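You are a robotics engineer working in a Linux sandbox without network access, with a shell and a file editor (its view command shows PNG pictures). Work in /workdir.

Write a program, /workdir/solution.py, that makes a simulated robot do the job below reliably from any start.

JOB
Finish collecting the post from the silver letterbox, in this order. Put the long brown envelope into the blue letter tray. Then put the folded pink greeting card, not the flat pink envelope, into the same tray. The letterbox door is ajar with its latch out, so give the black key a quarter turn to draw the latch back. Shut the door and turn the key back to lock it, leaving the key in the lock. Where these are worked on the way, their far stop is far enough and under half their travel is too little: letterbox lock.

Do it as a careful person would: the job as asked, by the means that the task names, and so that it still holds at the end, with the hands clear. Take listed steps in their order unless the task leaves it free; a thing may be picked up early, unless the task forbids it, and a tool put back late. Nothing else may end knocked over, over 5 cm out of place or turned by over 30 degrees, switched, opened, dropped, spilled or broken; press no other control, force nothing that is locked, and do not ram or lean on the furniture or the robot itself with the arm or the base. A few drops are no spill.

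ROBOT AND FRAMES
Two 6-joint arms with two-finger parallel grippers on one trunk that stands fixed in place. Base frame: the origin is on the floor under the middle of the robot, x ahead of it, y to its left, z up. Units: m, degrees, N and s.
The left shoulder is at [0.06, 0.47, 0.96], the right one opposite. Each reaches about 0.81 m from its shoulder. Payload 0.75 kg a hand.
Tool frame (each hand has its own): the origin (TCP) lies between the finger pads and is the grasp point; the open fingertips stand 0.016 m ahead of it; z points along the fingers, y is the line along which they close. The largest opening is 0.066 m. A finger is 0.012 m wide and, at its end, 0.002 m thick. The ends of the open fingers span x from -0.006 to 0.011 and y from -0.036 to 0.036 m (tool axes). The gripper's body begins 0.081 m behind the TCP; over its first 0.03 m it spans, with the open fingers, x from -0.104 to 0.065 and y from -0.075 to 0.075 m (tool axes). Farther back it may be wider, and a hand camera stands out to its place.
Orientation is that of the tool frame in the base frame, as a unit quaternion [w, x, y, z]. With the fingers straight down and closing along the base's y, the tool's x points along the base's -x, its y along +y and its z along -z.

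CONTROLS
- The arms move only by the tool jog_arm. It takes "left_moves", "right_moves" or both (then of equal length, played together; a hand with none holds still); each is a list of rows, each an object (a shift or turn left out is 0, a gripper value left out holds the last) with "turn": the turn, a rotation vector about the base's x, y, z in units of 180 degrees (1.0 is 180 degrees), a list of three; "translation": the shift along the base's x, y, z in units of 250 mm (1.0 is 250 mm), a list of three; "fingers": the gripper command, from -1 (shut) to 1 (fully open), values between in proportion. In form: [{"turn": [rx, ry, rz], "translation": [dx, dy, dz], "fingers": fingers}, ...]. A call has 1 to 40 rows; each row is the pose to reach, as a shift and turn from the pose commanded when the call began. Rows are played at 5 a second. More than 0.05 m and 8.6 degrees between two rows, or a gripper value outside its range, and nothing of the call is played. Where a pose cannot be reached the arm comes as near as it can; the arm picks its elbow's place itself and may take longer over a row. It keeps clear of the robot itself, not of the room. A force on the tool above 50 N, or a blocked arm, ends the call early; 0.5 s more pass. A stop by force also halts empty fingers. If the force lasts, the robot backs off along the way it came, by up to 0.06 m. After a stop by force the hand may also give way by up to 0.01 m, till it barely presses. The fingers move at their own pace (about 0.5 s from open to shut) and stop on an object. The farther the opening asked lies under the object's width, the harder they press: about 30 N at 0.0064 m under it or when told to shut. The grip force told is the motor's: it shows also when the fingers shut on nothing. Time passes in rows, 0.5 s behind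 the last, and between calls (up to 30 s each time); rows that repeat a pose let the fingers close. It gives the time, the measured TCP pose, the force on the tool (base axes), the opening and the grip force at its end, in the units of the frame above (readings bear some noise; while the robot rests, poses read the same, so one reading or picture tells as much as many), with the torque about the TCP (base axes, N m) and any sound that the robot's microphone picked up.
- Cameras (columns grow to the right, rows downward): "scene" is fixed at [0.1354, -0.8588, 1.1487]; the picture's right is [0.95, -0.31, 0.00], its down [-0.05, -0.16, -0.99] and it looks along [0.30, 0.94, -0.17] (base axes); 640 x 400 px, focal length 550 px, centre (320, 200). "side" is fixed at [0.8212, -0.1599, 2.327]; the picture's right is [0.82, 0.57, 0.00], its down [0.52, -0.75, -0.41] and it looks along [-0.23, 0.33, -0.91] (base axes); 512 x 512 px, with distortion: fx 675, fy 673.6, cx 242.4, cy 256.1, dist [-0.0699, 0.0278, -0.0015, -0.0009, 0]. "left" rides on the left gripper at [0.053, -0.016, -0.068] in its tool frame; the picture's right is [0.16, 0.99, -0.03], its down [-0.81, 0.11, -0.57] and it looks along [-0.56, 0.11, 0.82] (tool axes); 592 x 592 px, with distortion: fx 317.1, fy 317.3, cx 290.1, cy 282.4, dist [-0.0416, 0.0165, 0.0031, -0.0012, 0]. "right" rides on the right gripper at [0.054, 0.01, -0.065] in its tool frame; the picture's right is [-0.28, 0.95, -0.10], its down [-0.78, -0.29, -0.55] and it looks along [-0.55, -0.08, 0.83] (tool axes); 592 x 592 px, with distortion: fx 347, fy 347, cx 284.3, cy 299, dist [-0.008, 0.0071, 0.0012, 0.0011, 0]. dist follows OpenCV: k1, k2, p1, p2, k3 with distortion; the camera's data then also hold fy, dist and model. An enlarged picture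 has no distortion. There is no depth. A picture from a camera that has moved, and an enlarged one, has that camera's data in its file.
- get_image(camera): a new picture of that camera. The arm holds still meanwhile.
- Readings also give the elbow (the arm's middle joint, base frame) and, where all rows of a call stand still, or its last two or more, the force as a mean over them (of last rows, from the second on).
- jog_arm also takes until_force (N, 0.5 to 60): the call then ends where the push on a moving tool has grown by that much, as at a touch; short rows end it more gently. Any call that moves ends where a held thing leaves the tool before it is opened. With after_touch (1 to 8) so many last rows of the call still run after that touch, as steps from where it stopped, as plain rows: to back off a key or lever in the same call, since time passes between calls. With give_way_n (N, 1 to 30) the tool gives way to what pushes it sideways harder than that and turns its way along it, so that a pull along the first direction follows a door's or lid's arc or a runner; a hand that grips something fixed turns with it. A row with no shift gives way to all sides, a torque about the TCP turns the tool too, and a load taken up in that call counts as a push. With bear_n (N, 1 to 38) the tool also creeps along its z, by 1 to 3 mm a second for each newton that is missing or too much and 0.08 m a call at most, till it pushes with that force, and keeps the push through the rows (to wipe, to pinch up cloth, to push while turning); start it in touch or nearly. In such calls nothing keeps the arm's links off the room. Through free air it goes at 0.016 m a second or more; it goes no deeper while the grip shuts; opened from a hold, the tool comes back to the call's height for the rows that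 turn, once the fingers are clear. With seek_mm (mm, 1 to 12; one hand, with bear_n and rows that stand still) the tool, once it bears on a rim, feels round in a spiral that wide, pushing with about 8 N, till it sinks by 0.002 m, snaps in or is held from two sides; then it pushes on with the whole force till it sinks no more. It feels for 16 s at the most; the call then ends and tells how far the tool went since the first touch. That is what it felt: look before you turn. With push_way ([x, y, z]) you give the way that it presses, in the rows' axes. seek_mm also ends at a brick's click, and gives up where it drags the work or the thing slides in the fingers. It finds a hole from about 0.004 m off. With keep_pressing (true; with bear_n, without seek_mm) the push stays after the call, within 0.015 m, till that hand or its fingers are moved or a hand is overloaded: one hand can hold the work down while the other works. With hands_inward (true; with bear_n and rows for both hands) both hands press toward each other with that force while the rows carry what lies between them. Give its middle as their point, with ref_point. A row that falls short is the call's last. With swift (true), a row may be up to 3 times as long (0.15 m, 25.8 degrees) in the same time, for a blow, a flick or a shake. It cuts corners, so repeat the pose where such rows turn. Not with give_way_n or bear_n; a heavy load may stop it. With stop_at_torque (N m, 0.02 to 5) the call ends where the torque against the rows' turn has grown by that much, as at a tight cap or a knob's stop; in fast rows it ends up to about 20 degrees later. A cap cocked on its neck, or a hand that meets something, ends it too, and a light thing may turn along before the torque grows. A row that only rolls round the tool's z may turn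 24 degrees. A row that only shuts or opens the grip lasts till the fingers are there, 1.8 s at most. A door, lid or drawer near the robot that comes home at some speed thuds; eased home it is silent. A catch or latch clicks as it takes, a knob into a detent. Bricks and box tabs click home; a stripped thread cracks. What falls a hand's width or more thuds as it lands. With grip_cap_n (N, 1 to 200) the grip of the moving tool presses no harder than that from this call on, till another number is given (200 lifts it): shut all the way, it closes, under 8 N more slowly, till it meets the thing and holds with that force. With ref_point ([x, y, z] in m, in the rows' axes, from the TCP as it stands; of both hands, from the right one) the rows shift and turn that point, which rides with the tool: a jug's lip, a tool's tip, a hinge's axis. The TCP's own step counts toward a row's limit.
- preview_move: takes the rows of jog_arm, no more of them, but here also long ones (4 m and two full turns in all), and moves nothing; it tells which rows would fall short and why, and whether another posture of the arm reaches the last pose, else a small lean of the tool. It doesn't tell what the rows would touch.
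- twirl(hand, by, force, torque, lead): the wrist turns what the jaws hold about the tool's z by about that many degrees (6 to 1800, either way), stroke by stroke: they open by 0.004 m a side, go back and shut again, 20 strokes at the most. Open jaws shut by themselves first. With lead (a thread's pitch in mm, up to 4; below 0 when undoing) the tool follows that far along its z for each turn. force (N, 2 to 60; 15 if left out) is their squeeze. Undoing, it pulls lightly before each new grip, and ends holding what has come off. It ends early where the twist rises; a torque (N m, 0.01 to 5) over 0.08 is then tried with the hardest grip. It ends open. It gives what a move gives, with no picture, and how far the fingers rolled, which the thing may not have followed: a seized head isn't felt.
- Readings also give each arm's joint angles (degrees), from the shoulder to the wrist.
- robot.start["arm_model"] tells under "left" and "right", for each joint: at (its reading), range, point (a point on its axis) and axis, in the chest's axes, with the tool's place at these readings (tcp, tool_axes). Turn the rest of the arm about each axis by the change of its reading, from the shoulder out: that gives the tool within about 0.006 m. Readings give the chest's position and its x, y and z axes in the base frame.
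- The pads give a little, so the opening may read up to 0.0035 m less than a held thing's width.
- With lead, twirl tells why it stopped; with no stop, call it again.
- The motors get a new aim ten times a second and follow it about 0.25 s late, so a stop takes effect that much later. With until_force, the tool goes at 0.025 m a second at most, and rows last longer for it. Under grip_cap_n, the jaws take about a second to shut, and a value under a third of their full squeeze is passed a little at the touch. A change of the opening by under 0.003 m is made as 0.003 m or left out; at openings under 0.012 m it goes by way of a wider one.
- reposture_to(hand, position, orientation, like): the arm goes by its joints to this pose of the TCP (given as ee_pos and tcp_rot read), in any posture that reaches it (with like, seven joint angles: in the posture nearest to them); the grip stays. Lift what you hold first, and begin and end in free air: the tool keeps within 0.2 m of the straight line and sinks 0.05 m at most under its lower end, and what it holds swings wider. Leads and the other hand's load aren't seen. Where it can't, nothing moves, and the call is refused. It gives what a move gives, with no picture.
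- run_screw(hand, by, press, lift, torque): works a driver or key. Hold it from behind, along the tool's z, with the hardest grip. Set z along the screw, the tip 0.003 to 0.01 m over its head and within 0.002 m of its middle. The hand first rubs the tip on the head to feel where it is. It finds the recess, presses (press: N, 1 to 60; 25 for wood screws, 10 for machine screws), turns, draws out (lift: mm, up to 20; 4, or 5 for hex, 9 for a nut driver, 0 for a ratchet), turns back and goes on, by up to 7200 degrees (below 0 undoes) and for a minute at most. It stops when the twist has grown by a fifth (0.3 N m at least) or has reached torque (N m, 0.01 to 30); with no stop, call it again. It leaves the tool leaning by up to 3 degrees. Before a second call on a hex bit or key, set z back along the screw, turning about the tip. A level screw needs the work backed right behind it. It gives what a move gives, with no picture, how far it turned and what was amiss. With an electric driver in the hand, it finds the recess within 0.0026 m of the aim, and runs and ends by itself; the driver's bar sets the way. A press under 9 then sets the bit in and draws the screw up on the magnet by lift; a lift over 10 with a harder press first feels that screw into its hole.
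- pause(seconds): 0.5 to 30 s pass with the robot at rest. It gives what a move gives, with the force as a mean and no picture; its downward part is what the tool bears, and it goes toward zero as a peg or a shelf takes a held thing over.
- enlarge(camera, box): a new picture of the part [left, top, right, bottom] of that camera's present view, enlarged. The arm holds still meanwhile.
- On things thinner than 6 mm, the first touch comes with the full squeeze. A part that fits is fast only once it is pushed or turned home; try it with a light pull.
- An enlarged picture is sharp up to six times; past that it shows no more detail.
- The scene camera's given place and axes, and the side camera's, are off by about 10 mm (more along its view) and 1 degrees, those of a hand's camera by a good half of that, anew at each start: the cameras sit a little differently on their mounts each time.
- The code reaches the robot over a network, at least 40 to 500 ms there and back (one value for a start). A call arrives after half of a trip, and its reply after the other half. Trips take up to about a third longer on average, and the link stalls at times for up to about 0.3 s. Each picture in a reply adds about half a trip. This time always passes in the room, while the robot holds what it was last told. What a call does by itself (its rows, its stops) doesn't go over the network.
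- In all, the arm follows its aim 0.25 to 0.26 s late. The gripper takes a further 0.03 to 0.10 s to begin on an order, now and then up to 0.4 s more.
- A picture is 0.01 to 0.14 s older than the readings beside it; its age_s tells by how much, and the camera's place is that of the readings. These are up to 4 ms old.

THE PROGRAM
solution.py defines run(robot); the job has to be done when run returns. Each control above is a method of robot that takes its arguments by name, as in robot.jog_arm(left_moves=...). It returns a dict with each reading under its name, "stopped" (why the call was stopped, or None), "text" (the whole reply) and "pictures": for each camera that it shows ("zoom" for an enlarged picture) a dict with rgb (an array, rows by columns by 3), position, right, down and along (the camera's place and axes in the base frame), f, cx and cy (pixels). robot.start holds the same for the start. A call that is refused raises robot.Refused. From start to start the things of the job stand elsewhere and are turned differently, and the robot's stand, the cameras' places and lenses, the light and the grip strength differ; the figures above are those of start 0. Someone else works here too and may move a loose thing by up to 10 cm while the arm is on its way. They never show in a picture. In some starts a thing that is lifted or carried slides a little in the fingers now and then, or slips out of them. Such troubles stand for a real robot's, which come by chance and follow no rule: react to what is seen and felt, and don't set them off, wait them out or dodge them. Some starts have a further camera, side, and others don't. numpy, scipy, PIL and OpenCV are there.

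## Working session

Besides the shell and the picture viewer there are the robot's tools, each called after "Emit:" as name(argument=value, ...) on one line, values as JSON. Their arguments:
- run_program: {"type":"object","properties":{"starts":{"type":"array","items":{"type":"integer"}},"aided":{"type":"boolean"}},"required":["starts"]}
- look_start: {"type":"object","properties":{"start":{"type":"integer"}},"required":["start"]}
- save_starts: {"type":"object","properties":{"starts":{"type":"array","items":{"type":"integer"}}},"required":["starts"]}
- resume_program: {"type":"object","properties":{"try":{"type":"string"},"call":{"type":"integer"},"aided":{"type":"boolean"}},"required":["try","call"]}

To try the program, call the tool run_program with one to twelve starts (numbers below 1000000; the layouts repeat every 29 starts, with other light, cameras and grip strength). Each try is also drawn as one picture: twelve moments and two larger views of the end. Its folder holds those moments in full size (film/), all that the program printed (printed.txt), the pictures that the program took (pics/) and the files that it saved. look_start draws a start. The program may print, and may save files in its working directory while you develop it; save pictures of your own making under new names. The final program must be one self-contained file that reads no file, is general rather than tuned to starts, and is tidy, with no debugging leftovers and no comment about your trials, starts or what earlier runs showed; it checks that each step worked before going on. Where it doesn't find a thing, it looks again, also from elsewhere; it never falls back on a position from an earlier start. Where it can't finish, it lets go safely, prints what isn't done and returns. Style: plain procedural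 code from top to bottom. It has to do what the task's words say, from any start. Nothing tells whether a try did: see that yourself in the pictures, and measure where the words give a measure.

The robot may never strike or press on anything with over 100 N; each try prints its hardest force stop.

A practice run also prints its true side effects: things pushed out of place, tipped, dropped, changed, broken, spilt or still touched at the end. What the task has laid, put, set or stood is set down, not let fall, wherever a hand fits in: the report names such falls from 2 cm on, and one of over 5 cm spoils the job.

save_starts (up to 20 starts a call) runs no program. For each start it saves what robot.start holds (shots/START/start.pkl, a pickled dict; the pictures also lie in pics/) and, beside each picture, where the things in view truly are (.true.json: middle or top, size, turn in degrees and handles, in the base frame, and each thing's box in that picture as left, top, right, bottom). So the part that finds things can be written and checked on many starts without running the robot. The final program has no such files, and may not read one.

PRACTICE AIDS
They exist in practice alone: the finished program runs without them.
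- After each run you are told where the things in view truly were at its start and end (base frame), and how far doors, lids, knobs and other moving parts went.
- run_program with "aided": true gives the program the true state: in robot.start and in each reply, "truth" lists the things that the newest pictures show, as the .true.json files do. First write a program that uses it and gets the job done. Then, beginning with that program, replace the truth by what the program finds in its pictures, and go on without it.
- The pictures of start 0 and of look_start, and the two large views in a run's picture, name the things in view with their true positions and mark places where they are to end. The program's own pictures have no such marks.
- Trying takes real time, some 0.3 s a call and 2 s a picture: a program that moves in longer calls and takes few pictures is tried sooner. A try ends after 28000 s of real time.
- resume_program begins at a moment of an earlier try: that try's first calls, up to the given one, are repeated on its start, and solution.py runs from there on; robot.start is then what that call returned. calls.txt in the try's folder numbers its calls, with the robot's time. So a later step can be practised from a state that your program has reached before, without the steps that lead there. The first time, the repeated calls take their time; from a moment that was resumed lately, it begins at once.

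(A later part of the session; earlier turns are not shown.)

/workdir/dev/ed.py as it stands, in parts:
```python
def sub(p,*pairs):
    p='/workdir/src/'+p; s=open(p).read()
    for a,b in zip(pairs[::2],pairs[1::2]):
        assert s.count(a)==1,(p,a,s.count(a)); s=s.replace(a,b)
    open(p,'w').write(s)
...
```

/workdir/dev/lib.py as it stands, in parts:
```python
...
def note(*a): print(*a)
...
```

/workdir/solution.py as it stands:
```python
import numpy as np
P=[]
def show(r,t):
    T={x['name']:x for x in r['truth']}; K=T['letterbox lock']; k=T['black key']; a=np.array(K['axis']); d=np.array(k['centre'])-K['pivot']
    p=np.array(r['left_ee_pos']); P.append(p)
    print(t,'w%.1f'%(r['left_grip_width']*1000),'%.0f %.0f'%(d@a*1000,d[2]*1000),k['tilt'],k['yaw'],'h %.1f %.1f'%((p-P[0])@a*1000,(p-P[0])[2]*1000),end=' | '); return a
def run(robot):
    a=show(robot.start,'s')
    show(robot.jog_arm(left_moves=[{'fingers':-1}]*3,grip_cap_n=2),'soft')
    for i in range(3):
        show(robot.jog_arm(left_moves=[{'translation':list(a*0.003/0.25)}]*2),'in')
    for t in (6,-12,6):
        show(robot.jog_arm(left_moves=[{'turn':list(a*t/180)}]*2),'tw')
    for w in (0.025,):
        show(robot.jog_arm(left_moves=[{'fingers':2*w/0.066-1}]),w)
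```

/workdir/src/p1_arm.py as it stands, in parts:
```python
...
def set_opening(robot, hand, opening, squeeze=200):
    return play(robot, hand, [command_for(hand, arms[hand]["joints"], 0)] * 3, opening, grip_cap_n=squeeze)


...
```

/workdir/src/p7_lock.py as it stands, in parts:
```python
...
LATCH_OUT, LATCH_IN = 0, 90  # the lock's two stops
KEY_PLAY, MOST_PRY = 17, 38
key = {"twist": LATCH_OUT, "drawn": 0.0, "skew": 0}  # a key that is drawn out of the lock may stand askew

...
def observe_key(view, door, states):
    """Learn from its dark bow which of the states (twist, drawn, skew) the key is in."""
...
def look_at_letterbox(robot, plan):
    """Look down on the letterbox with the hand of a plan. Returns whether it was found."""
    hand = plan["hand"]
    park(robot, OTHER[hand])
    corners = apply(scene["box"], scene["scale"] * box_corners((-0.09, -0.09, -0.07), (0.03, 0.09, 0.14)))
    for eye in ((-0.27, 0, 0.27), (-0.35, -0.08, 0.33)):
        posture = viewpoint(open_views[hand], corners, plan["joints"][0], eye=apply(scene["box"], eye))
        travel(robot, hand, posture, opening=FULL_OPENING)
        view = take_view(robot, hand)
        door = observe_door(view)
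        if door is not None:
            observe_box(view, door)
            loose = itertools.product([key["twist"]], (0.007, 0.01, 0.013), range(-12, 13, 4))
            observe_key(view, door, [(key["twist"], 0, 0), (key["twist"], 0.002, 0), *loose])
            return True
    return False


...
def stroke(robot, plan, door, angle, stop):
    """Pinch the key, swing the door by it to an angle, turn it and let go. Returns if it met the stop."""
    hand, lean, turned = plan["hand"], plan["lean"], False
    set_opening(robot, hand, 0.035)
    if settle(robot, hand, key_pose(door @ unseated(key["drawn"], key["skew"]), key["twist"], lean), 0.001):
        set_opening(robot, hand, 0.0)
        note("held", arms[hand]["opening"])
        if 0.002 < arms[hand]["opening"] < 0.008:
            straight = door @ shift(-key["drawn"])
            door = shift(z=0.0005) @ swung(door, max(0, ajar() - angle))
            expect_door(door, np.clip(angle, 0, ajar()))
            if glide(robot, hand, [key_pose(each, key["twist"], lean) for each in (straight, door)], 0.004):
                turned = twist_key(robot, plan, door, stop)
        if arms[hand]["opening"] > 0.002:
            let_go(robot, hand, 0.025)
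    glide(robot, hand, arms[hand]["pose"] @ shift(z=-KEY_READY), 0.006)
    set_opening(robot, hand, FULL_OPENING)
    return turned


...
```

```bash
cd /workdir && cat dev/x.py dev/b.sh dev/r.py dev/lib.py dev/ed.py; cat dev/a17.py dev/a24.py
```

```text
# ---- dev wrapper
import pickle,copy,traceback
LOG=[]; TRUE={}; CALL=[0]
np.set_printoptions(precision=0,suppress=True,linewidth=200)
def six(a,b):
    d=inverse(a)@b; return np.r_[d[:3,3]*1000,Rotation.from_matrix(d[:3,:3]).as_rotvec(degrees=True)].round().astype(int).tolist()
def note(*a):
    t=' '.join(str(x) for x in a).replace('np.float64',''); LOG.append({'kind':'note','text':t,'call':CALL[0]}); open('notes.txt','a').write('%d %s\n'%(CALL[0],t))
def state():
    g=lambda n,k='now':TRUE.get(n,{}).get(k)
    return 'L%s D%s'%(g('letterbox lock'),g('letterbox door'))+(' T%s'%g('letterbox','tilt') if g('letterbox','tilt') else '')
class Spy:
    def __init__(s,r): s.r=r; s.start=r.start; s.Refused=r.Refused; s.log('start',{},r.start)
    def log(s,n,k,r):
        T={t['name']:t for t in r.get('truth',[])}; TRUE.update(T)
        LOG.append({'kind':n,'call':CALL[0],'args':k if n!='jog_arm' else {a:len(b) for a,b in k.items() if isinstance(b,list)},'truth':T,'scene':copy.deepcopy(scene),'mounts':dict(mounts),'belief':copy.deepcopy(belief),'arms':copy.deepcopy(arms),
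          'reply':{a:b for a,b in r.items() if a not in('pictures','truth')},'pictures':{c:{a:b for a,b in p.items() if a!='rgb'} for c,p in r.get('pictures',{}).items()}})
        if r.get('stopped'): note('STOP',r['stopped'])
        if 'heard' in r.get('text',''): note([l for l in r['text'].split('\n') if 'heard' in l][0])
    def __getattr__(s,n):
        def f(**k):
            try: r=getattr(s.r,n)(**k)
            except s.Refused as e: note('REFUSED',n,e); raise
            CALL[0]+=1; s.log(n,k,r); return r
        return f
_run=run
def run(robot):
    try: _run(Spy(robot))
    except Exception: note(traceback.format_exc()); print(traceback.format_exc()[-600:])
    pickle.dump(LOG,open('log.pkl','wb'))
cd /workdir; cat src/p*.py "$@" dev/x.py > solution.py; python3 -c "import solution"
# summary of runs: python3 dev/r.py 016 [starts] [k = key part only | p = post part only]
import sys,glob,pickle,re,numpy as np
A=sys.argv[2:]; S=[a for a in A if a.isdigit()]
for d in sorted(glob.glob(f'/workdir/runs/{sys.argv[1]}_start*'),key=lambda d:int(d.split('start')[-1])):
    i=d.split('start')[-1]
    if S and i not in S: continue
    t=open(d+'/notes.txt').read().strip().split('\n')
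    k=([n for n,l in enumerate(t) if ' stroke ' in l]+[len(t)])[0]
    t=t[k:] if 'k' in A else t[:k] if 'p' in A else t
    o='';last=None
    for l in t:
        c,_,r=l.partition(' '); r=re.sub(r'[(),\[\]]','',r).replace('envelope','env').replace('track ','').replace('np.float32','')
        if r.startswith('~') and 'v' not in A: continue
        o+=(' ' if c==last else '|%s '%c)+r; last=c
    print('#'+i,o)
import glob,pickle,sys,time
sys.path.insert(0,'/workdir/dev')
from mont import mont
from tab import truth
for _f in sorted(glob.glob('/workdir/src/p*.py')): exec(compile(open(_f).read(),_f,'exec'))
np.set_printoptions(precision=1,suppress=True,linewidth=200)
def start(i): return pickle.load(open(f'/workdir/shots/{i}/start.pkl','rb'))
def true_door(T):
    s=T['in tray']['size'][1]/0.3305; D=T['letterbox door']
    yaw=heading(np.array(D['pivot'])-D['handles'][0])-heading(DOOR_HINGE-KEY_BOW)
    return shift(*D['handles'][0])@turn(Z,yaw)@shift(*(-KEY_BOW*s))
def six(a,b):
    d=inverse(a)@b; return np.r_[d[:3,3]*1000,Rotation.from_matrix(d[:3,:3]).as_rotvec(degrees=True)]
def true_world(i):
    T=truth(i%29); s=T['in tray']['size'][1]/0.3305; W={}
    door=true_door(T); byaw=heading(door[:3,0])+25
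    e=T['brown envelope']; W['envelope']=shift(*e['centre'])@turn(Z,byaw+wrap(e['yaw']+90-byaw,180))
    desk=T['in tray']['centre'][2]-T['in tray']['size'][2]/2
    t=T['in tray']; W['tray']=shift(*t['centre'][:2],desk)@turn(Z,t['yaw']-90)
    c=T['greeting card']; W['card']=shift(*c['centre'][:2],desk)@turn(Z,c['yaw'])@shift(-0.0036*s,-0.0139*s)@turn(Z,15.5)
    W['door']=door
    return W,s,desk
def survey_views(i,run='014'):
    S=pickle.load(open(f'/workdir/runs/{run}_start{i}/survey.pkl','rb')); V=[]
    for h in HANDS: mounts[h]=np.eye(4)
    take_readings(S['start'])
    for h in HANDS: V.append(make_view(S['start']['pictures'][h],h))
    for c,p,a in S['views']:
        for h in HANDS: arms[h].update(a[h])
        V.append(make_view(p,c))
    return V
def draw(im,v,pose,parts,col):
    for c in cv2.findContours(silhouette(v,pose,parts).astype(np.uint8),cv2.RETR_LIST,1)[0]: cv2.polylines(im,[c],True,col)
def bgr(v): return np.ascontiguousarray(v['rgb'][...,::-1])
def set_true(i):
    W,s,desk=true_world(i); scene.update(W,scale=s,desk=desk)
    scene['box']=W['door']@shift(*DOOR_HINGE*s)@turn(Z,25)@shift(*-BOX_HINGE*s); return s
def note(*a): print(*a)
def load(run,i):
    d=f'/workdir/runs/{run}_start{i}'; L=pickle.load(open(d+'/log.pkl','rb'))
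    F=[f for f in sorted(glob.glob(d+'/pics/*.png')) if '/000_' not in f]
    for e,f in zip([e for e in L if e['kind'] in('get_image','enlarge')],F): e['file']=f
    T={}
    for e in L:
        T=dict(T,**e.get('truth',{})); e['all']=T
    return L
def entry(L,c): return [e for e in L if e['call']==c and e['kind']!='note'][0]
def restore(e):
    scene.clear(); scene.update(e['scene']); mounts.clear(); mounts.update(e['mounts'])
    for h in HANDS: arms[h].update(e['arms'][h])
    belief.update({k:v.copy() for k,v in e['belief'].items()})
    if len(belief['mean'])==42:
        ix=list(range(38))+list(range(34,42)); belief['mean']=belief['mean'][ix]; belief['covariance']=belief['covariance'][np.ix_(ix,ix)]+np.diag([0]*38+[1]*4+[0]*4)
def view_of(e):
    restore(e); (c,p),=e['pictures'].items()
    return make_view(dict(p,rgb=cv2.imread(e['file'])[...,::-1]),e['args']['camera'])
def state(): return ''
def sub(p,*pairs):
    p='/workdir/src/'+p; s=open(p).read()
    for a,b in zip(pairs[::2],pairs[1::2]):
        assert s.count(a)==1,(p,a,s.count(a)); s=s.replace(a,b)
    open(p,'w').write(s)
def cut(p,a,b,new):
    p='/workdir/src/'+p; s=open(p).read(); i=s.index(a); j=s.index(b,i) if b else len(s); open(p,'w').write(s[:i]+new+s[j:])
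from lib import *
for i in range(29):
    s=set_true(i); out=[]
    for n in ('envelope','card'):
        t0=time.time()
        p=plan_picking(n); l=plan_laying(p['hand'],n,p['grip']); o='%5.1f lay %5.1f %s%2d'%(p['cost'],l['cost'],p['hand'][0],p['grip']); t1=time.time()
        if l['cost']>RELAY_COST:
            r=plan_relay(p['hand'],n,p['grip']); o+=' relay %.1f %s %s'%(r['cost'],(r['place'][:2,3]*1000).round(),((inverse(scene['box'])@r['place'])[:2,3]*1000).round())
        out.append(o+' %.0fs |'%(t1-t0)); scene.pop(n)
    print('%2d'%i,*out)
from lib import *
for i in range(29):
    if i in (0,1,17,18,22,23,25,26,24,13,6): continue
    s=set_true(i); scene.pop('card'); scene.pop('envelope'); d=scene['door']; o=[]; t0=time.time()
    for a,sw,t,g in ((0,12,0,144),(12,0,0,144),(12,15,90,-54),(25,2,90,-54),(25,2,20,-54)):
        p=plan_stroke(swung(d,a),sw,t,g); o.append('%5.1f %s %4d %-12s|'%(min(p['cost'],999),p['hand'][0],p['reach'],' '.join(map(str,np.ravel(p['lean'])))))
    print('%2d'%i,*o)
print(time.time()-t0)
```

```bash
cd /workdir && (python3 dev/a17.py > tmp/a17.txt 2>&1 & python3 dev/a24.py > tmp/a24.txt 2>&1; wait); cat tmp/a17.txt tmp/a24.txt
```

```text
 0   1.8 lay   1.3 l19 0s |   1.0 lay   0.9 l36 0s |
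 1   2.9 lay   1.2 l22 0s |   3.1 lay 214.6 r 6 relay 3.1 [324. -68.] [-334.   67.] 1s |
 2   3.0 lay   2.5 l16 0s |   1.0 lay   1.0 l31 1s |
 3   1.0 lay   0.5 l18 0s |   0.2 lay   0.1 l30 0s |
 4   0.7 lay   0.4 l19 0s |   3.0 lay 249.5 r31 relay 3.0 [329. -27.] [-314.  -63.] 1s |
 5   0.7 lay   0.3 l18 0s |   3.0 lay 258.5 r31 relay 3.0 [284. -58.] [-372.  -63.] 1s |
 6   4.1 lay   3.4 r26 relay inf [ 458. -482.] [-30.   0.] 0s |   0.6 lay   0.6 r 6 0s |
 7   0.6 lay   0.2 l19 0s |   0.9 lay   0.0 l 0 1s |
 8   0.8 lay   0.6 l21 0s |   3.0 lay 262.7 r 6 relay 3.0 [315.  -5.] [-303.    0.] 1s |
 9   0.6 lay   0.2 l19 0s |   3.0 lay 268.5 r 7 relay 3.0 [315.   3.] [-301.    0.] 1s |
10   2.0 lay   1.6 l19 0s |   0.6 lay   0.5 l37 1s |
11   1.5 lay   1.1 l18 0s |   0.5 lay   0.4 l13 1s |
12   0.5 lay   0.2 l19 0s |   3.2 lay 270.0 r31 relay 3.1 [369.   7.] [-241.    0.] 1s |
13   0.5 lay   0.2 l19 0s |   3.0 lay 250.0 r30 relay 3.0 [311.  13.] [-315.    0.] 1s |
14   0.4 lay   0.1 l18 0s |   0.5 lay   0.0 l 0 1s |
15   1.0 lay   0.6 l19 0s |   3.2 lay 269.6 r 6 relay 3.2 [310. -29.] [-302.   -0.] 1s |
16   2.6 lay   2.0 l17 0s |   0.7 lay   0.7 l31 1s |
17   0.5 lay   0.4 l20 0s |   1.5 lay   0.0 l 4 1s |
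18   0.6 lay   0.5 l20 0s |   0.6 lay   0.1 l19 1s |
19   0.6 lay   0.2 l19 0s |   2.0 lay   0.4 l44 1s |
20   3.2 lay   2.7 l18 0s |   1.4 lay   1.4 l 6 1s |
21   1.4 lay   1.2 l21 0s |   3.0 lay 267.7 r 7 relay 3.0 [276.  20.] [-356.   60.] 1s |
22   2.8 lay   2.2 r24 0s |   0.1 lay   0.1 r30 0s |
23   0.7 lay   0.5 l20 0s |   0.6 lay   0.0 l42 1s |
24   0.8 lay   0.6 l21 0s |   3.1 lay 264.3 r 6 relay 3.1 [293. -32.] [-363.   61.] 1s |
25   1.2 lay   0.5 l19 0s |   3.0 lay 269.9 r31 relay 3.0 [293. -21.] [-360.  122.] 1s |
26   1.1 lay   0.6 l20 0s |   3.7 lay   3.0 r37 relay 3.2 [270.  45.] [-365.  185.] 0s |
27   2.6 lay   2.0 l16 0s |   1.4 lay   1.4 l 7 0s |
28  17.2 lay 363.3 r32 relay 12.3 [ 604. -206.] [-30.  50.] 0s |   2.5 lay   0.0 l 4 1s |
 2 103.3 l  144 0 10 0 6    |   4.0 l  144 12 2 6 0    |   1.8 l  -54 -6 -16 6 0  |   0.5 l  -54 0 0 0 0     |   0.1 l  -54 6 6 0 0     |
 3 111.5 l   99 20 10 0 0   |   3.3 l  144 6 -4 6 0    |   1.8 l  -54 0 0 0 6     |   0.5 l  -54 0 0 0 0     |   0.2 l  -54 6 6 0 0     |
 4   0.4 l  144 0 0 0 0     |   0.4 l  144 0 0 0 0     |   1.5 r  -54 0 0 0 6     |   1.1 r  -54 0 0 0 0     |   0.6 r  -54 12 12 6 0   |
 5   1.8 l  124 -6 -6 6 -6  |   1.8 l  124 -6 -6 6 -6  |   1.6 r  -54 0 0 0 6     |   1.1 r  -54 0 0 0 0     |   0.6 r  -54 6 6 6 0     |
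 7   1.0 l  144 0 0 0 0     |   0.9 l  144 0 0 0 0     |   3.9 l   -9 -20 -20 6 -6|   3.9 l   -9 -20 -20 6 -6|   1.7 r  -54 12 12 6 6   |
 8   1.6 l  144 -6 -6 6 -6  |   1.6 l  144 -6 -6 6 -6  |   1.1 r  -54 0 0 6 6     |   0.6 r  -54 0 0 6 0     |   0.3 r  -54 6 6 6 0     |
 9   1.6 l  144 -6 -6 6 -6  |   1.6 l  144 -6 -6 6 -6  |   1.4 r  -54 0 0 6 6     |   0.9 r  -54 0 0 6 0     |   0.4 r  -54 6 6 6 0     |
10   4.5 l  144 20 10 6 0   |   0.7 l  144 6 6 0 0     |   0.9 l  -54 0 0 0 6     |   0.3 l  -54 0 0 6 0     |   0.1 l  -54 6 6 0 0     |
11   5.7 l  144 20 10 6 0   |   1.6 l  144 6 6 6 0     |   1.3 l  -54 -12 -12 6 0 |   0.3 l  -54 0 0 6 0     |   0.1 l  -54 6 6 0 0     |
12   1.4 l  144 -6 -6 6 -6  |   1.4 l  144 -6 -6 6 -6  |   2.4 r  -54 0 -10 6 0   |   1.2 r  -54 0 0 6 0     |   0.5 r  -54 6 6 6 0     |
14   0.2 l  144 0 0 0 0     |   0.2 l  144 0 0 0 0     |   1.9 l  -34 -20 -20 6 0 |   1.9 l  -34 -20 -20 6 0 |   0.9 r  -54 12 12 6 0   |
15   2.4 r  144 6 -4 6 0    |   1.8 r  124 0 0 6 6     |   1.0 r  -54 0 0 6 0     |   0.5 r  -54 0 0 6 0     |   0.2 r  -54 6 6 6 0     |
16   5.7 l  144 20 10 6 0   |   1.4 l  144 6 6 6 0     |   1.4 l  -34 -20 -20 6 0 |   0.3 l  -54 0 0 6 0     |   0.1 l  -54 6 6 0 0     |
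19   0.8 l  144 0 0 0 0     |   0.8 l  144 0 0 0 0     |   1.5 r  -54 0 0 0 6     |   1.0 r  -54 0 0 0 0     |   0.5 r  -54 6 6 6 0     |
20   3.5 l  144 12 12 6 0   |   0.6 l  144 6 6 6 0     |   0.8 l  -34 -12 -12 6 0 |   0.3 l  -54 0 0 6 0     |   0.1 l  -54 6 6 0 0     |
21   2.0 r  144 6 -4 6 0    |   0.8 r  144 0 0 0 0     |   0.8 r  -54 0 0 6 0     |   0.5 r  -54 0 0 6 0     |   0.2 r  -54 6 6 6 0     |
27 103.4 l  144 0 10 0 6    |   2.2 l  144 6 6 6 0     |   1.6 l  -34 -20 -20 6 0 |   0.3 l  -54 0 0 6 0     |   0.1 l  -54 6 6 0 0     |
28   1.7 r  124 12 12 0 0   |   0.9 r  124 0 0 6 0     |   0.2 r  -54 0 0 0 0     |   0.0 r  -54 0 0 0 0     |   0.0 r  -54 0 0 0 0     |
1.511375904083252
```

```bash
cd /workdir && python3 - <<'E'
import sys; sys.path.insert(0,'dev')
from ed import *
sub('p7_lock.py','key = {"twist": LATCH_OUT, "drawn": 0.0, "skew": 0}  # a key that is drawn out of the lock may stand askew',
'key = {"twist": LATCH_OUT, "handled": False, "drawn": 0.0, "skew": 0}  # once drawn out, it may stand askew',
'''            loose = itertools.product([key["twist"]], (0.007, 0.01, 0.013), range(-12, 13, 4))
            observe_key(view, door, [(key["twist"], 0, 0), (key["twist"], 0.002, 0), *loose])
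''','''            if key["handled"]:
                loose = itertools.product([key["twist"]], (0.007, 0.01, 0.013), range(-12, 13, 4))
                observe_key(view, door, [(key["twist"], 0, 0), (key["twist"], 0.002, 0), *loose])
''','''        set_opening(robot, hand, 0.0)
        note("held"''','''        set_opening(robot, hand, 0.0)
        key["handled"] = True
        note("held"''')
E
sh dev/b.sh; ls runs | tail -3
```

```text
026_start122
027_start122
028_start126
```

Emit:
run_program(starts=[119,127,144,122,205,206], aided=true)

```text
start 119: the program ran to its end; ended at 348 s after 134 calls; force stops 0; side effects: none; picture: runs/029_start119/film.png
truly, at the start (base frame, m): brown envelope middle [0.361, 0.642, 1.054], turned -41.0 degrees; in tray middle [0.08, 0.86, 0.785], turned 129.0 degrees; greeting card middle [0.459, 0.184, 0.828], turned -38.0 degrees; letterbox lock middle [0.353, 0.496, 0.899], turned to 0.0 degrees (shut 0.0, open 90.0); letterbox door middle [0.318, 0.556, 0.894], turned to 25.0 degrees (shut 0.0, open 112.0); black key middle [0.335, 0.496, 0.899], turned 24.0 degrees; letterbox middle [0.378, 0.614, 0.902], turned -41.0 degrees
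truly, at the end (base frame, m): brown envelope middle [0.117, 0.881, 0.756], turned 26.0 degrees; in tray middle [0.08, 0.86, 0.785], turned 129.0 degrees; greeting card middle [0.123, 0.9, 0.785], turned -46.0 degrees; letterbox lock middle [0.424, 0.54, 0.899], turned to 0.0 degrees (shut 0.0, open 90.0); letterbox door middle [0.358, 0.564, 0.894], turned to 0.0 degrees (shut 0.0, open 112.0); black key middle [0.409, 0.529, 0.899], turned 64.0 degrees; letterbox middle [0.378, 0.605, 0.902], turned -26.0 degrees
truly, parts that move: letterbox lock turns from 0 (shut) to 90 (open) degrees: 0 at the start, 0 to 90 on the way, 0 at the end; letterbox door turns from 0 (shut) to 112 (open) degrees: 25 at the start, -0 to 25 on the way, 0 at the end; top drawer slides from 0 (shut) to 393 (open) mm: 0 at the start, 0 to 0 on the way, 0 at the end; letter scale tare button slides from 0 (shut) to 2 (open) mm: -0 at the start, -0 to -0 on the way, -0 at the end

start 127: the program ran to its end; ended at 304 s after 111 calls; force stops 0; side effects: none; picture: runs/029_start127/film.png
truly, at the start (base frame, m): brown envelope middle [0.451, 0.504, 0.971], turned -46.0 degrees; in tray middle [0.126, 0.671, 0.722], turned 59.0 degrees; greeting card middle [0.302, 0.224, 0.762], turned -99.0 degrees; letterbox lock middle [0.429, 0.371, 0.828], turned to 0.0 degrees (shut 0.0, open 90.0); letterbox door middle [0.402, 0.429, 0.823], turned to 25.0 degrees (shut 0.0, open 112.0); black key middle [0.413, 0.373, 0.828], turned 19.0 degrees; letterbox middle [0.463, 0.478, 0.831], turned -46.0 degrees
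truly, at the end (base frame, m): brown envelope middle [0.169, 0.687, 0.695], turned -30.0 degrees; in tray middle [0.126, 0.67, 0.722], turned 59.0 degrees; greeting card middle [0.131, 0.665, 0.723], turned 62.0 degrees; letterbox lock middle [0.484, 0.414, 0.828], turned to 0.1 degrees (shut 0.0, open 90.0); letterbox door middle [0.427, 0.445, 0.823], turned to 0.0 degrees (shut 0.0, open 112.0); letterbox middle [0.451, 0.48, 0.831], turned -35.0 degrees; black key middle [0.468, 0.405, 0.827], turned 53.0 degrees
truly, parts that move: letterbox lock turns from 0 (shut) to 90 (open) degrees: 0 at the start, 0 to 90 on the way, 0.1 at the end; letterbox door turns from 0 (shut) to 112 (open) degrees: 25 at the start, -0 to 25 on the way, 0 at the end

start 144: the program ran to its end; ended at 294 s after 123 calls; force stops 0; side effects: none; picture: runs/029_start144/film.png
truly, at the start (base frame, m): brown envelope middle [0.621, -0.247, 1.051], turned -135.0 degrees; in tray middle [0.657, 0.212, 0.779], turned -4.0 degrees; greeting card middle [0.336, -0.13, 0.823], turned -110.0 degrees; letterbox lock middle [0.474, -0.228, 0.894], turned to 0.0 degrees (shut 0.0, open 90.0); letterbox door middle [0.537, -0.197, 0.889], turned to 25.0 degrees (shut 0.0, open 112.0); black key middle [0.476, -0.209, 0.894], turned -70.0 degrees; letterbox middle [0.59, -0.263, 0.898], turned -135.0 degrees
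truly, at the end (base frame, m): brown envelope middle [0.653, 0.176, 0.749], turned -105.0 degrees; in tray middle [0.657, 0.212, 0.779], turned -4.0 degrees; greeting card middle [0.64, 0.139, 0.78], turned -9.0 degrees; letterbox lock middle [0.513, -0.281, 0.894], turned to 0.0 degrees (shut 0.0, open 90.0); letterbox door middle [0.556, -0.225, 0.889], turned to 0.0 degrees (shut 0.0, open 112.0); black key middle [0.508, -0.263, 0.894], turned -44.0 degrees
truly, parts that move: letterbox lock turns from 0 (shut) to 90 (open) degrees: 0 at the start, 0 to 90 on the way, 0 at the end; letterbox door turns from 0 (shut) to 112 (open) degrees: 25 at the start, -0 to 25 on the way, 0 at the end

start 122: the program ran to its end; ended at 159 s after 69 calls; force stops 0; side effects: brown envelope was let fall 3 cm into its place; picture: runs/029_start122/film.png
truly, at the start (base frame, m): brown envelope middle [0.506, -0.494, 0.988], turned -141.0 degrees; in tray middle [0.652, -0.117, 0.734], turned 48.0 degrees; greeting card middle [0.263, -0.233, 0.775], turned -168.0 degrees; letterbox lock middle [0.372, -0.462, 0.842], turned to 0.0 degrees (shut 0.0, open 90.0); letterbox door middle [0.433, -0.439, 0.837], turned to 25.0 degrees (shut 0.0, open 112.0); black key middle [0.376, -0.445, 0.842], turned -76.0 degrees; letterbox middle [0.477, -0.505, 0.845], turned -141.0 degrees
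truly, at the end (base frame, m): brown envelope middle [0.682, -0.141, 0.707], turned -39.0 degrees; in tray middle [0.649, -0.11, 0.734], turned 47.0 degrees; greeting card middle [0.67, -0.106, 0.735], turned 85.0 degrees; letterbox lock middle [0.372, -0.462, 0.842], turned to 0.0 degrees (shut 0.0, open 90.0); letterbox door middle [0.433, -0.439, 0.837], turned to 25.0 degrees (shut 0.0, open 112.0); black key middle [0.376, -0.445, 0.842], turned -76.0 degrees; letterbox middle [0.477, -0.505, 0.845], turned -141.0 degrees
truly, parts that move: letterbox lock turns from 0 (shut) to 90 (open) degrees: 0 at the start, 0 to 0 on the way, 0 at the end; letterbox door turns from 0 (shut) to 112 (open) degrees: 25 at the start, 25 to 25 on the way, 25 at the end
Not done: the card isn't in the tray, and the letterbox isn't locked

start 205: the program ran to its end; ended at 391 s after 164 calls; force stops 0; side effects: none; picture: runs/029_start205/film.png
truly, at the start (base frame, m): brown envelope middle [0.435, 0.487, 0.975], turned -48.0 degrees; in tray middle [0.148, 0.662, 0.725], turned 143.0 degrees; greeting card middle [0.309, 0.054, 0.765], turned -91.0 degrees; letterbox lock middle [0.408, 0.354, 0.831], turned to 0.0 degrees (shut 0.0, open 90.0); letterbox door middle [0.383, 0.413, 0.826], turned to 25.0 degrees (shut 0.0, open 112.0); black key middle [0.391, 0.357, 0.831], turned 17.0 degrees; letterbox middle [0.446, 0.459, 0.834], turned -48.0 degrees
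truly, at the end (base frame, m): brown envelope middle [0.147, 0.602, 0.698], turned -129.0 degrees; in tray middle [0.148, 0.662, 0.725], turned 143.0 degrees; greeting card middle [0.226, 0.701, 0.725], turned -119.0 degrees; letterbox lock middle [0.482, 0.417, 0.831], turned to 0.0 degrees (shut 0.0, open 90.0); letterbox door middle [0.424, 0.444, 0.826], turned to 0.0 degrees (shut 0.0, open 112.0); letterbox middle [0.446, 0.481, 0.834], turned -31.0 degrees; black key middle [0.463, 0.401, 0.83], turned 54.0 degrees
truly, parts that move: letterbox lock turns from 0 (shut) to 90 (open) degrees: 0 at the start, 0 to 90 on the way, 0 at the end; letterbox door turns from 0 (shut) to 112 (open) degrees: 25 at the start, -0 to 25 on the way, 0 at the end

start 206: the program ran to its end; ended at 257 s after 117 calls; force stops 0; side effects: none; picture: runs/029_start206/film.png
truly, at the start (base frame, m): brown envelope middle [0.361, 0.642, 1.054], turned -41.0 degrees; in tray middle [0.08, 0.86, 0.785], turned 129.0 degrees; greeting card middle [0.458, 0.184, 0.828], turned -38.0 degrees; letterbox lock middle [0.353, 0.496, 0.899], turned to 0.0 degrees (shut 0.0, open 90.0); letterbox door middle [0.318, 0.556, 0.894], turned to 25.0 degrees (shut 0.0, open 112.0); black key middle [0.335, 0.496, 0.899], turned 24.0 degrees; letterbox middle [0.378, 0.614, 0.902], turned -41.0 degrees
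truly, at the end (base frame, m): brown envelope middle [0.116, 0.876, 0.756], turned 26.0 degrees; in tray middle [0.08, 0.86, 0.785], turned 129.0 degrees; greeting card middle [0.118, 0.891, 0.785], turned -48.0 degrees; letterbox lock middle [0.403, 0.535, 0.899], turned to 0.1 degrees (shut 0.0, open 90.0); letterbox door middle [0.345, 0.573, 0.894], turned to 0.2 degrees (shut 0.0, open 112.0); black key middle [0.386, 0.528, 0.899], turned 50.0 degrees; letterbox middle [0.374, 0.609, 0.902], turned -39.0 degrees
truly, parts that move: letterbox lock turns from 0 (shut) to 90 (open) degrees: 0 at the start, 0 to 90 on the way, 0.1 at the end; letterbox door turns from 0 (shut) to 112 (open) degrees: 25 at the start, -0 to 25 on the way, 0.2 at the end; top drawer slides from 0 (shut) to 393 (open) mm: 0 at the start, 0 to 0 on the way, 0 at the end
```

```bash
cd /workdir; python3 dev/r.py 029 119 122; python3 dev/r.py 029 205 127 k
```

```text
#119 |5 mount 0.95|10 mount 1.0|12 group 'e' 'sc' 0.97 'e' 'le' 0.85 'e' 'si' 0.66 'e' 'le' 0.58 chi2 chi3 group 'c' 'sc' 0.94 'c' 'le' 0.79 'c' 'le' 0.77 'c' 'ri' 0.76 'c' 'le' 0.61 chi2 group 't' 'sc' 0.59|14 group 't' 'le' 0.98 't' 'sc' 0.59 chi6 survey 1.077 0.751 pick env left 18 1.0|16 env 0.99 0.99 5 5 6 -1 1 0 chi2|18 env 0.98 0.82 -1 0 3 0 0 0 chi1|23 shows 4200 lay 0.6|26 tray 0.25 0.14 0 -14 -8 0 0 1 look tray 0.17 -14 -28 -5 0 1 94|29 tray 0.93 0.92 3 15 -9 0 0 0 chi9 lay 0.6|31 tray 0.18 0.11 1 -7 -4 0 0 4 look tray 0.11 -45 -13 0 0 0 -176|36 tray 0.99 0.96 -9 -4 7 -1 0 0 chi13 in tray 0.21 1.0 pick card left 30 0.5|39 card 0.92 0.92 -7 9 -4 0 -1 1 chi4|41 card 0.92 0.92 0 3 0 1 0 -1 chi4|46 shows 6753 lay 0.3|50 tray 0.89 0.58 -13 2 12 1 -1 0 chi3|55 tray 0.95 0.91 -4 -2 2 0 0 0 chi3 in tray 0.11 1.0 stroke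 left 20 10 0 6 100 107.9 ajar 25.0|57 door 0.96 0 3 -6 -1 0 0 chi3 BOX 25.5 3.5 L0.0 D25.0 stroke left 20 20 0 6 100 105.8 ajar 25.5 push left 1.3 34|61 stroke left 0 0 6 0 145 1.6 ajar 10.0|64 door 0.94 -2 -9 -4 -1 0 -2 chi1 BOX 10.5 7.3 L0.0 D9.9 stroke left 0 0 6 0 145 1.5 ajar 10.5|67 door 0.94 3 6 -7 0 0 1 chi3 KEY -3 0 0 18 L0.0 D9.9|71 held 0.0048|73 t21 w5.3 L0.1 D10.2|74 t45 w7.1 L11.4 D9.8|75 t69 w6.9 L36.0 D9.2|76 t93 w7.1 L59.4 D9.8|77 t116 w7.1 L82.4 D9.4|78 t121 w7.1 L87.8 D8.6|79 t126 w7.7 L90.0 D8.6|80 t131 w9.0 L90.0 D8.3|86 door 0.93 -1 3 -3 -1 1 0 chi1 KEY 87 0 0 14 L90.0 D8.6 stroke left 0 0 0 6 -55 1.3 ajar 10.1|88 door 0.95 1 2 -1 0 0 1 chi0 BOX 8.5 8.6 L90.0 D8.6 KEY 87 0 0 12 L90.0 D8.6 stroke left 0 0 0 6 -55 1.3 ajar 8.5|91 door 0.89 0 -2 -1 0 0 -1 chi0 KEY 90 0 0 17 L90.0 D8.6|97 held 0.0048|98 heard: thud|99 t66 w5.2 L90.0 D0.0|100 t42 w7.1 L75.4 D0.0|101 t18 w7.8 L54.5 D0.4|102 t-3 w8.1 L34.5 D0.0|103 t-23 w9.2 L24.3 D0.2 T1|104 t-36 w7.7 L24.3 D0.2 T2|105 STOP stopped in row 2 left hand: the held thing left the tool; the commanded pose is now the measured one ASTRAY  -29.   27.  148.  -80.  -89. -126.  -29.   25.  148.  -80.  -89. -131.|109 door 0.97 5 -18 -3 0 1 11 chi1 KEY 24 0 0 13 L24.3 D0.0 stroke left 0 0 0 0 -55 0.0 ajar -0.0|112 door 0.96 -1 -1 -4 0 1 1 chi1 BOX 0.5 16.5 L24.3 D0.0 KEY 24 0 0 13 L24.3 D0.0 stroke left 0 0 0 0 -55 0.0 ajar 0.5|115 door 0.9 3 1 -2 1 -1 0 chi1 KEY 24 0 0 12 L24.3 D0.0|119 held 0.0046|121 t0 w5.2 L24.4 D-0.0|122 t-17 w6.9 L16.9 D0.2|123 t-26 w6.9 L7.3 D-0.0|124 t-31 w6.9 L2.4 D0.2|125 t-36 w7.6 L-0.0 D0.2|131 door 0.94 0 -2 -2 0 0 1 chi1 KEY 0 0 0 14 L0.0 D0.0 stroke left 0 0 0 0 -55 0.0 ajar -0.6|133 door 0.96 -1 -1 -2 0 1 0 chi0 BOX 0.5 15.7 L0.0 D0.0 KEY 0 0 0 12 L0.0 D0.0
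#122 |5 mount 1.0|10 mount 1.0|12 group 'e' 'ri' 0.99 'e' 'si' 0.99 'e' 'ri' 0.93 'e' 'sc' 0.83 'e' 'ri' 0.59 'e' 'le' 0.87 chi1 chi2 chi1 chi3 group 'c' 'sc' 0.91 'c' 'ri' 0.85 'c' 'si' 0.81 'c' 'ri' 0.64 chi1 chi3 chi2 group 't' 'le' 0.99 't' 'ri' 0.97 't' 'sc' 0.94 't' 'si' 0.87 't' 'le' 0.65 't' 'ri' 0.71 chi3 chi5 chi4 chi3 survey 1.011 0.707 pick env right 60 4.1|14 env 0.99 0.99 -1 2 -4 0 -1 0 chi1|16 env 0.99 0.72 -1 1 -1 0 0 0 chi0|21 shows 5851 lay 3.4|24 tray None look tray None|27 tray 0.95 0.89 5 -4 1 0 0 -1 chi3 lay 3.4|30 tray None look tray None|35 tray 0.72 0.71 -8 -8 17 0 0 -2 chi29 in tray 0.2 1.0 pick card right 6 0.6|37 card 0.93 0.93 4 4 -2 1 0 -1 chi7|39 card 0.99 0.94 5 3 -1 1 -2 0 chi5|44 shows 6111 lay 0.6|47 tray 0.1 0.04 -5 -15 -14 0 0 -14 look tray 0.06 -133 -28 0 -1 0 -160|50 tray 0.99 0.99 14 -10 -7 0 -1 -3 chi19 lay 0.6|53 tray 0.62 0.24 0 0 0 0 0 0 chi0|58 tray 0.83 0.83 -5 -3 11 1 -1 -3 chi26 in tray 0.0 0.9|60 tray 0.8 0.78 -10 1 6 0 0 -1 chi12 in tray 0.0 0.99|64 group 'f' 'ri' 0.99 'f' 'si' 0.74 chi1|66 tray 0.66 0.66 -3 -4 10 0 0 -1 chi11 in tray 0.0 0.9|68 tray 0.77 0.75 -7 1 4 0 0 -1 chi7 in tray 0.0 0.99
#127 |52 stroke left 12 12 0 0 145 102.2 ajar 25.0|54 door 0.92 1 4 -5 1 0 0 chi1 BOX 26.0 6.9 L0.0 D25.0 stroke left 12 12 0 0 145 101.5 ajar 26.0 push left 0.5 17|58 stroke left 6 6 6 0 145 0.9 ajar 10.0|60 door 0.95 1 2 -5 1 0 0 chi1 BOX 9.5 10.5 L0.0 D9.0 stroke left 6 6 6 0 145 1.0 ajar 9.5|63 door 0.94 3 3 0 0 1 2 chi0 KEY 0 0 0 17 L0.0 D9.0|68 held 0.0044|70 t24 w4.6 L1.6 D8.3 T1|71 t48 w4.6 L24.8 D7.3|72 t72 w4.6 L48.0 D7.2|73 t96 w4.6 L71.8 D7.6|74 t104 w4.6 L80.1 D7.6|75 t109 w4.6 L85.3 D7.9|76 t114 w4.6 L90.0 D8.2|82 door 0.9 1 -1 0 0 0 -2 chi0 KEY 87 0 0 16 L90.0 D8.1 stroke left -6 -6 6 6 -55 1.0 ajar 8.5|84 door 0.95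 1 1 -4 0 0 -1 chi1 BOX 8.5 12.7 L90.0 D8.1 KEY 87 0 0 12 L90.0 D8.1 stroke left -6 -6 6 6 -55 1.1 ajar 8.5|85 ASTRAY  -49.  -54.  100. -123.  -63.  -12. -52.  30. 131. -93. -87.  18.|89 door 0.9 0 0 0 1 0 1 chi0 KEY 87 0 0 17 L90.0 D8.1|92 held 0.0044|93 heard: thud|94 t63 w4.6 L87.3 D0.0|95 t39 w4.6 L63.7 D-0.0|96 t15 w4.6 L40.3 D-0.0|97 t-9 w4.8 L16.2 D0.2 T1|98 t-15 w5.3 L9.7 D0.2 T1|99 t-20 w5.3 L4.7 D0.2 T1|100 t-25 w5.5 L-0.0 D0.2 T1|101 t-30 w6.3 L-0.0 D0.2 T2|107 door 0.96 1 2 -2 0 0 11 chi0 KEY 0 0 0 15 L0.0 D0.0 stroke left 6 6 0 0 -55 0.1 ajar -0.2|110 door 0.95 -2 0 -5 1 0 -1 chi1 BOX 0.0 25.5 L0.1 D0.0 KEY 0 0 0 14 L0.1 D0.0
#205 |58 stroke left 12 12 0 0 145 102.3 ajar 25.0|60 door 0.93 0 5 -6 1 0 0 chi1 BOX 25.0 5.8 L0.0 D25.0 stroke left 0 10 0 6 125 103.8 ajar 25.0 push left 0.5 17|64 stroke left 6 6 6 0 145 2.5 ajar 10.0|66 door 0.94 0 1 -5 1 0 -1 chi1 BOX 11.5 6.9 L0.0 D11.1 stroke left 6 6 6 0 145 3.0 ajar 11.5|69 door 0.94 5 2 0 0 1 1 chi0 KEY 0 0 0 15 L0.0 D11.1|73 held 0.0044|75 t24 w4.4 L18.7 D11.0|76 t48 w4.3 L38.0 D10.8|77 t72 w4.3 L61.1 D11.2|78 t96 w4.3 L84.7 D11.2|79 t103 w4.3 L90.0 D11.2|80 t108 w4.4 L90.0 D11.3|81 t113 w4.8 L90.0 D11.2|82 t118 w5.4 L90.0 D10.8|88 door 0.9 -1 -2 1 0 0 -1 chi0 KEY 87 0 0 15 L90.0 D10.9 stroke left -12 -12 6 0 -55 1.6 ajar 11.1|91 door 0.94 0 2 -4 0 0 -1 chi1 BOX 11.0 7.1 L90.0 D10.9 KEY 87 0 0 13 L90.0 D10.9 stroke left -6 -16 6 0 -55 1.8 ajar 11.0|94 door 0.94 2 -1 1 0 0 1 chi0 KEY 90 0 0 12 L90.0 D10.9|97 held 0.0043|98 heard: thud|99 t66 w4.3 L75.8 D-0.0|100 t42 w4.3 L52.6 D-0.0|101 t18 w4.3 L24.9 D0.1|102 t-6 w4.4 L-0.0 D-0.0|103 t-14 w5.1 L-0.0 D-0.0|104 t-19 w5.4 L-0.0 D0.2|105 t-24 w6.0 L-0.0 D0.2 T1|111 door 0.94 -1 1 -1 0 0 7 chi0 KEY 96 0 0 6 L0.0 D0.1 stroke left 0 0 6 0 -55 0.5 ajar -0.3|113 door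 0.93 0 1 -4 0 0 -1 chi1 BOX 0.0 17.6 L0.0 D0.1 KEY 96 13 0 5 L0.0 D0.1 stroke left 0 0 6 0 -55 0.5 ajar 0.0|116 door 0.93 1 -1 1 0 0 1 chi0 KEY -15 13 0 6 L0.0 D0.1 stroke left 6 6 0 0 -55 0.1 ajar -0.2|119 door 0.95 1 2 -3 0 0 0 chi0 BOX 0.5 18.4 L0.0 D0.1 KEY -15 13 -12 18 L0.0 D0.1 stroke left 6 6 0 0 -55 0.1 ajar 0.5|122 door 0.94 1 0 1 0 0 1 chi0 KEY 6 13 -12 11 L0.0 D0.1 stroke left 6 6 0 0 -55 0.1 ajar 0.2|124 door 0.93 0 0 -3 0 0 0 chi1 BOX 0.5 20.1 L0.0 D0.1 KEY 6 13 -8 16 L0.0 D0.1 stroke left 6 6 0 0 -55 0.1 ajar 0.5|127 door 0.93 0 0 1 0 0 0 chi0 KEY 6 13 -8 14 L0.0 D0.1|130 held 0.0043|132 t-13 w4.3 L-0.0 D-0.0|133 t-18 w4.3 L-0.0 D-0.0|134 t-23 w4.6 L-0.0 D-0.0|135 t-28 w5.3 L-0.0 D-0.0|141 door 0.95 14 0 0 0 0 3 chi0 KEY 9 13 -8 11 L0.0 D0.1 stroke left 6 6 0 0 -55 0.1 ajar -0.0|143 door 0.92 1 -1 -4 0 0 0 chi1 BOX 0.5 19.7 L0.0 D0.1 KEY 9 13 -4 13 L0.0 D0.1 stroke left 6 6 0 0 -55 0.1 ajar 0.5|145 door 0.93 2 0 -3 0 0 0 chi1 BOX 0.5 20.2 L0.0 D0.1 KEY 9 13 -4 13 L0.0 D0.1 stroke left 6 6 0 0 -55 0.1 ajar 0.5|148 door 0.93 -1 1 1 0 0 0 chi0 KEY 3 13 -4 15 L0.1 D0.1|151 held 0.0043|153 t-13 w4.3 L-0.0 D-0.0|154 t-18 w4.3 L-0.0 D-0.0|155 t-23 w4.8 L-0.0 D-0.0|156 t-28 w5.3 L-0.0 D-0.0|162 door 0.95 12 0 0 0 0 3 chi0 KEY 0 13 -4 14 L0.0 D0.0
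```

```bash
cd /workdir && cat dev/v.py dev/s.py; python3 dev/v.py 029:122:35:t 029:122:58:t 029:122:60:t 029:122:53:t; python3 dev/s.py 029 205 94 112
```

```text
# overlays: python3 dev/v.py run:start:call:name[:held] ...
from lib import *
ims=[];lab=[]
for a in sys.argv[1:]:
    r,i,c,*n=a.split(':'); n=[{'e':'envelope','t':'tray','c':'card'}[k] for k in n]
    e=entry(load(r,i),int(c)); v=view_of(e); im=bgr(v)
    if n[1:]: v['blind']|=grow(colour_mask(v,n[1],True),5)
    for k in cv2.findContours(v['blind'].astype(np.uint8),cv2.RETR_LIST,1)[0]: cv2.polylines(im,[k],True,(0,140,255))
    if n and n[0] in scene:
        n=n[0]; draw(im,v,scene[n],parts_of(n),(255,255,255))
        for f in filter(None,[track(v,n,scene[n])]):
            E=f['edge'].round().astype(int).clip(0,np.array(im.shape[1::-1])-1); im[E[:,1],E[:,0]]=(255,255,0)
            draw(im,v,f['pose'],parts_of(n),(0,255,0) if f['agreement']>0.5 else (0,0,255))
            cv2.putText(im,'%.2f'%f['agreement'],tuple(E.mean(0).astype(int).tolist()),0,0.7,(255,255,255),2)
    ims.append(im); lab.append(a)
mont(ims,min(4,len(ims)),'tmp/m.png',490,lab)
# stroke detail: python3 dev/s.py run start from to
from lib import *
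L=load(sys.argv[1],int(sys.argv[2])); a,b=map(int,sys.argv[3:5]); p0=None
np.set_printoptions(precision=0)
for c in range(a,b+1):
    e=entry(L,c)
    if e['kind']!='jog_arm': continue
    h=list(e['args'])[0].split('_')[0]; restore(e); take_readings(e['reply']); T=e['all']; K=T['letterbox lock']; D=T['letterbox door']
    pad=apply(arms[h]['pose'],PADS); bow=np.array(D['handles'][0])
    if p0 is None: p0=pad,bow; R=turn(Z,heading(K['axis']))[:3,:3]
    print(c,'w%.1f'%(arms[h]['opening']*1000),'L',K['now'],'D',D['now'],'pad',(pad-p0[0])@R*1000,'bow',(bow-p0[1])@R*1000,'yaw %.0f'%(heading(K['axis'])+D['now']),'up',np.degrees(-np.array(D['axis'])@R)[:2],'key',(np.array(k['centre'])-K['pivot'])@turn(Z,heading(K['axis']))[:3,:3]*1000 if (k:=e['truth'].get('black key')) else '',k and 'kyaw %.0f hyaw %.0f'%(wrap(k['yaw']-heading(K['axis']),180),heading(arms[h]['pose'][:,2])-heading(K['axis'])),k and k['tilt'])
95 w34.7 L 90.0 D 10.9 pad [0. 0. 0.] bow [0. 0. 0.] yaw 41 up [0. 0.] key [-2.  0.  0.] kyaw 1 hyaw -1 90
96 w34.7 L 90.0 D 10.9 pad [39. -1. -9.] bow [0. 0. 0.] yaw 41 up [0. 0.] key [-2.  0.  0.] kyaw 1 hyaw 1 90
97 w4.3 L 90.0 D 10.9 pad [40. -1. -9.] bow [0. 0. 0.] yaw 41 up [0. 0.] key [-2. -1.  0.] kyaw 2 hyaw 1 90
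98 w4.3 L 90.0 D -0.0 pad [ 68.  -0. -10.] bow [28. -1.  0.] yaw 41 up [0. 0.] key [-3. -0.  0.] kyaw 2 hyaw 1 90
99 w4.3 L 75.8 D -0.0 pad [ 69.  -1. -10.] bow [30. -1.  0.] yaw 44 up [0. 0.] key [-2. -1. -1.] kyaw 1 hyaw -5 67
100 w4.3 L 52.6 D -0.0 pad [70. -2. -9.] bow [30. -2.  0.] yaw 47 up [0. 0.] key [-3.  0.  0.] kyaw 3 hyaw -10 43
101 w4.3 L 24.9 D 0.1 pad [70. -4. -7.] bow [30. -4.  0.] yaw 50 up [0. 0.] key [-2. -1.  0.] kyaw 5 hyaw -13 20
102 w4.4 L -0.0 D -0.0 pad [70. -3. -6.] bow [30. -2.  0.] yaw 49 up [0. 0.] key [-2. -1.  1.] kyaw 5 hyaw -13 5
103 w5.1 L -0.0 D -0.0 pad [70. -2. -6.] bow [30. -2.  0.] yaw 49 up [0. 0.] key [-2. -1.  1.] kyaw 4 hyaw -14 11
104 w5.4 L -0.0 D 0.2 pad [70. -2. -6.] bow [30. -1.  1.] yaw 50 up [1. 0.] key [-2. -1.  0.] kyaw 4 hyaw -14 15
105 w6.0 L -0.0 D 0.2 pad [70. -2. -6.] bow [30. -1.  1.] yaw 50 up [1. 0.] key [-2. -1.  0.] kyaw 3 hyaw -15 18
106 w4.4 L 0.0 D 0.0 pad [70. -3. -6.] bow [31. -3.  0.] yaw 50 up [0. 0.] key [-2. -1.  1.] kyaw 2 hyaw -13 4
107 w5.6 L 0.0 D 0.0 pad [70. -3. -7.] bow [31. -3.  0.] yaw 50 up [0. 0.] key [-2. -1.  1.] kyaw 2 hyaw -13 2
108 w24.7 L 0.0 D 0.2 pad [70. -3. -7.] bow [30. -2.  0.] yaw 50 up [0. 0.] key [-11.  -1.  -1.] kyaw 7 hyaw -13 4
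109 w24.7 L 0.0 D 0.1 pad [31. -8. -2.] bow [31. -3.  0.] yaw 50 up [0. 0.] key [-13.   3.  -1.] kyaw -11 hyaw -13 6
110 w66.0 L 0.0 D 0.1 pad [31. -7. -2.] bow [31. -3.  0.] yaw 50 up [0. 0.] key [-13.   3.  -1.] kyaw -11 hyaw -13 6
112 w66.0 L 0.0 D 0.1 pad [-82.  25. 211.] bow [31. -3.  0.] yaw 50 up [0. 0.] key [-13.   3.  -1.] kyaw -11 hyaw -20 6Traceback (most recent call last):
  File "/workdir/dev/v.py", line 12, in <module>
    E=f['edge'].round().astype(int).clip(0,np.array(im.shape[1::-1])-1); im[E[:,1],E[:,0]]=(255,255,0)
      ~^^^^^^^^
KeyError: 'edge'
```

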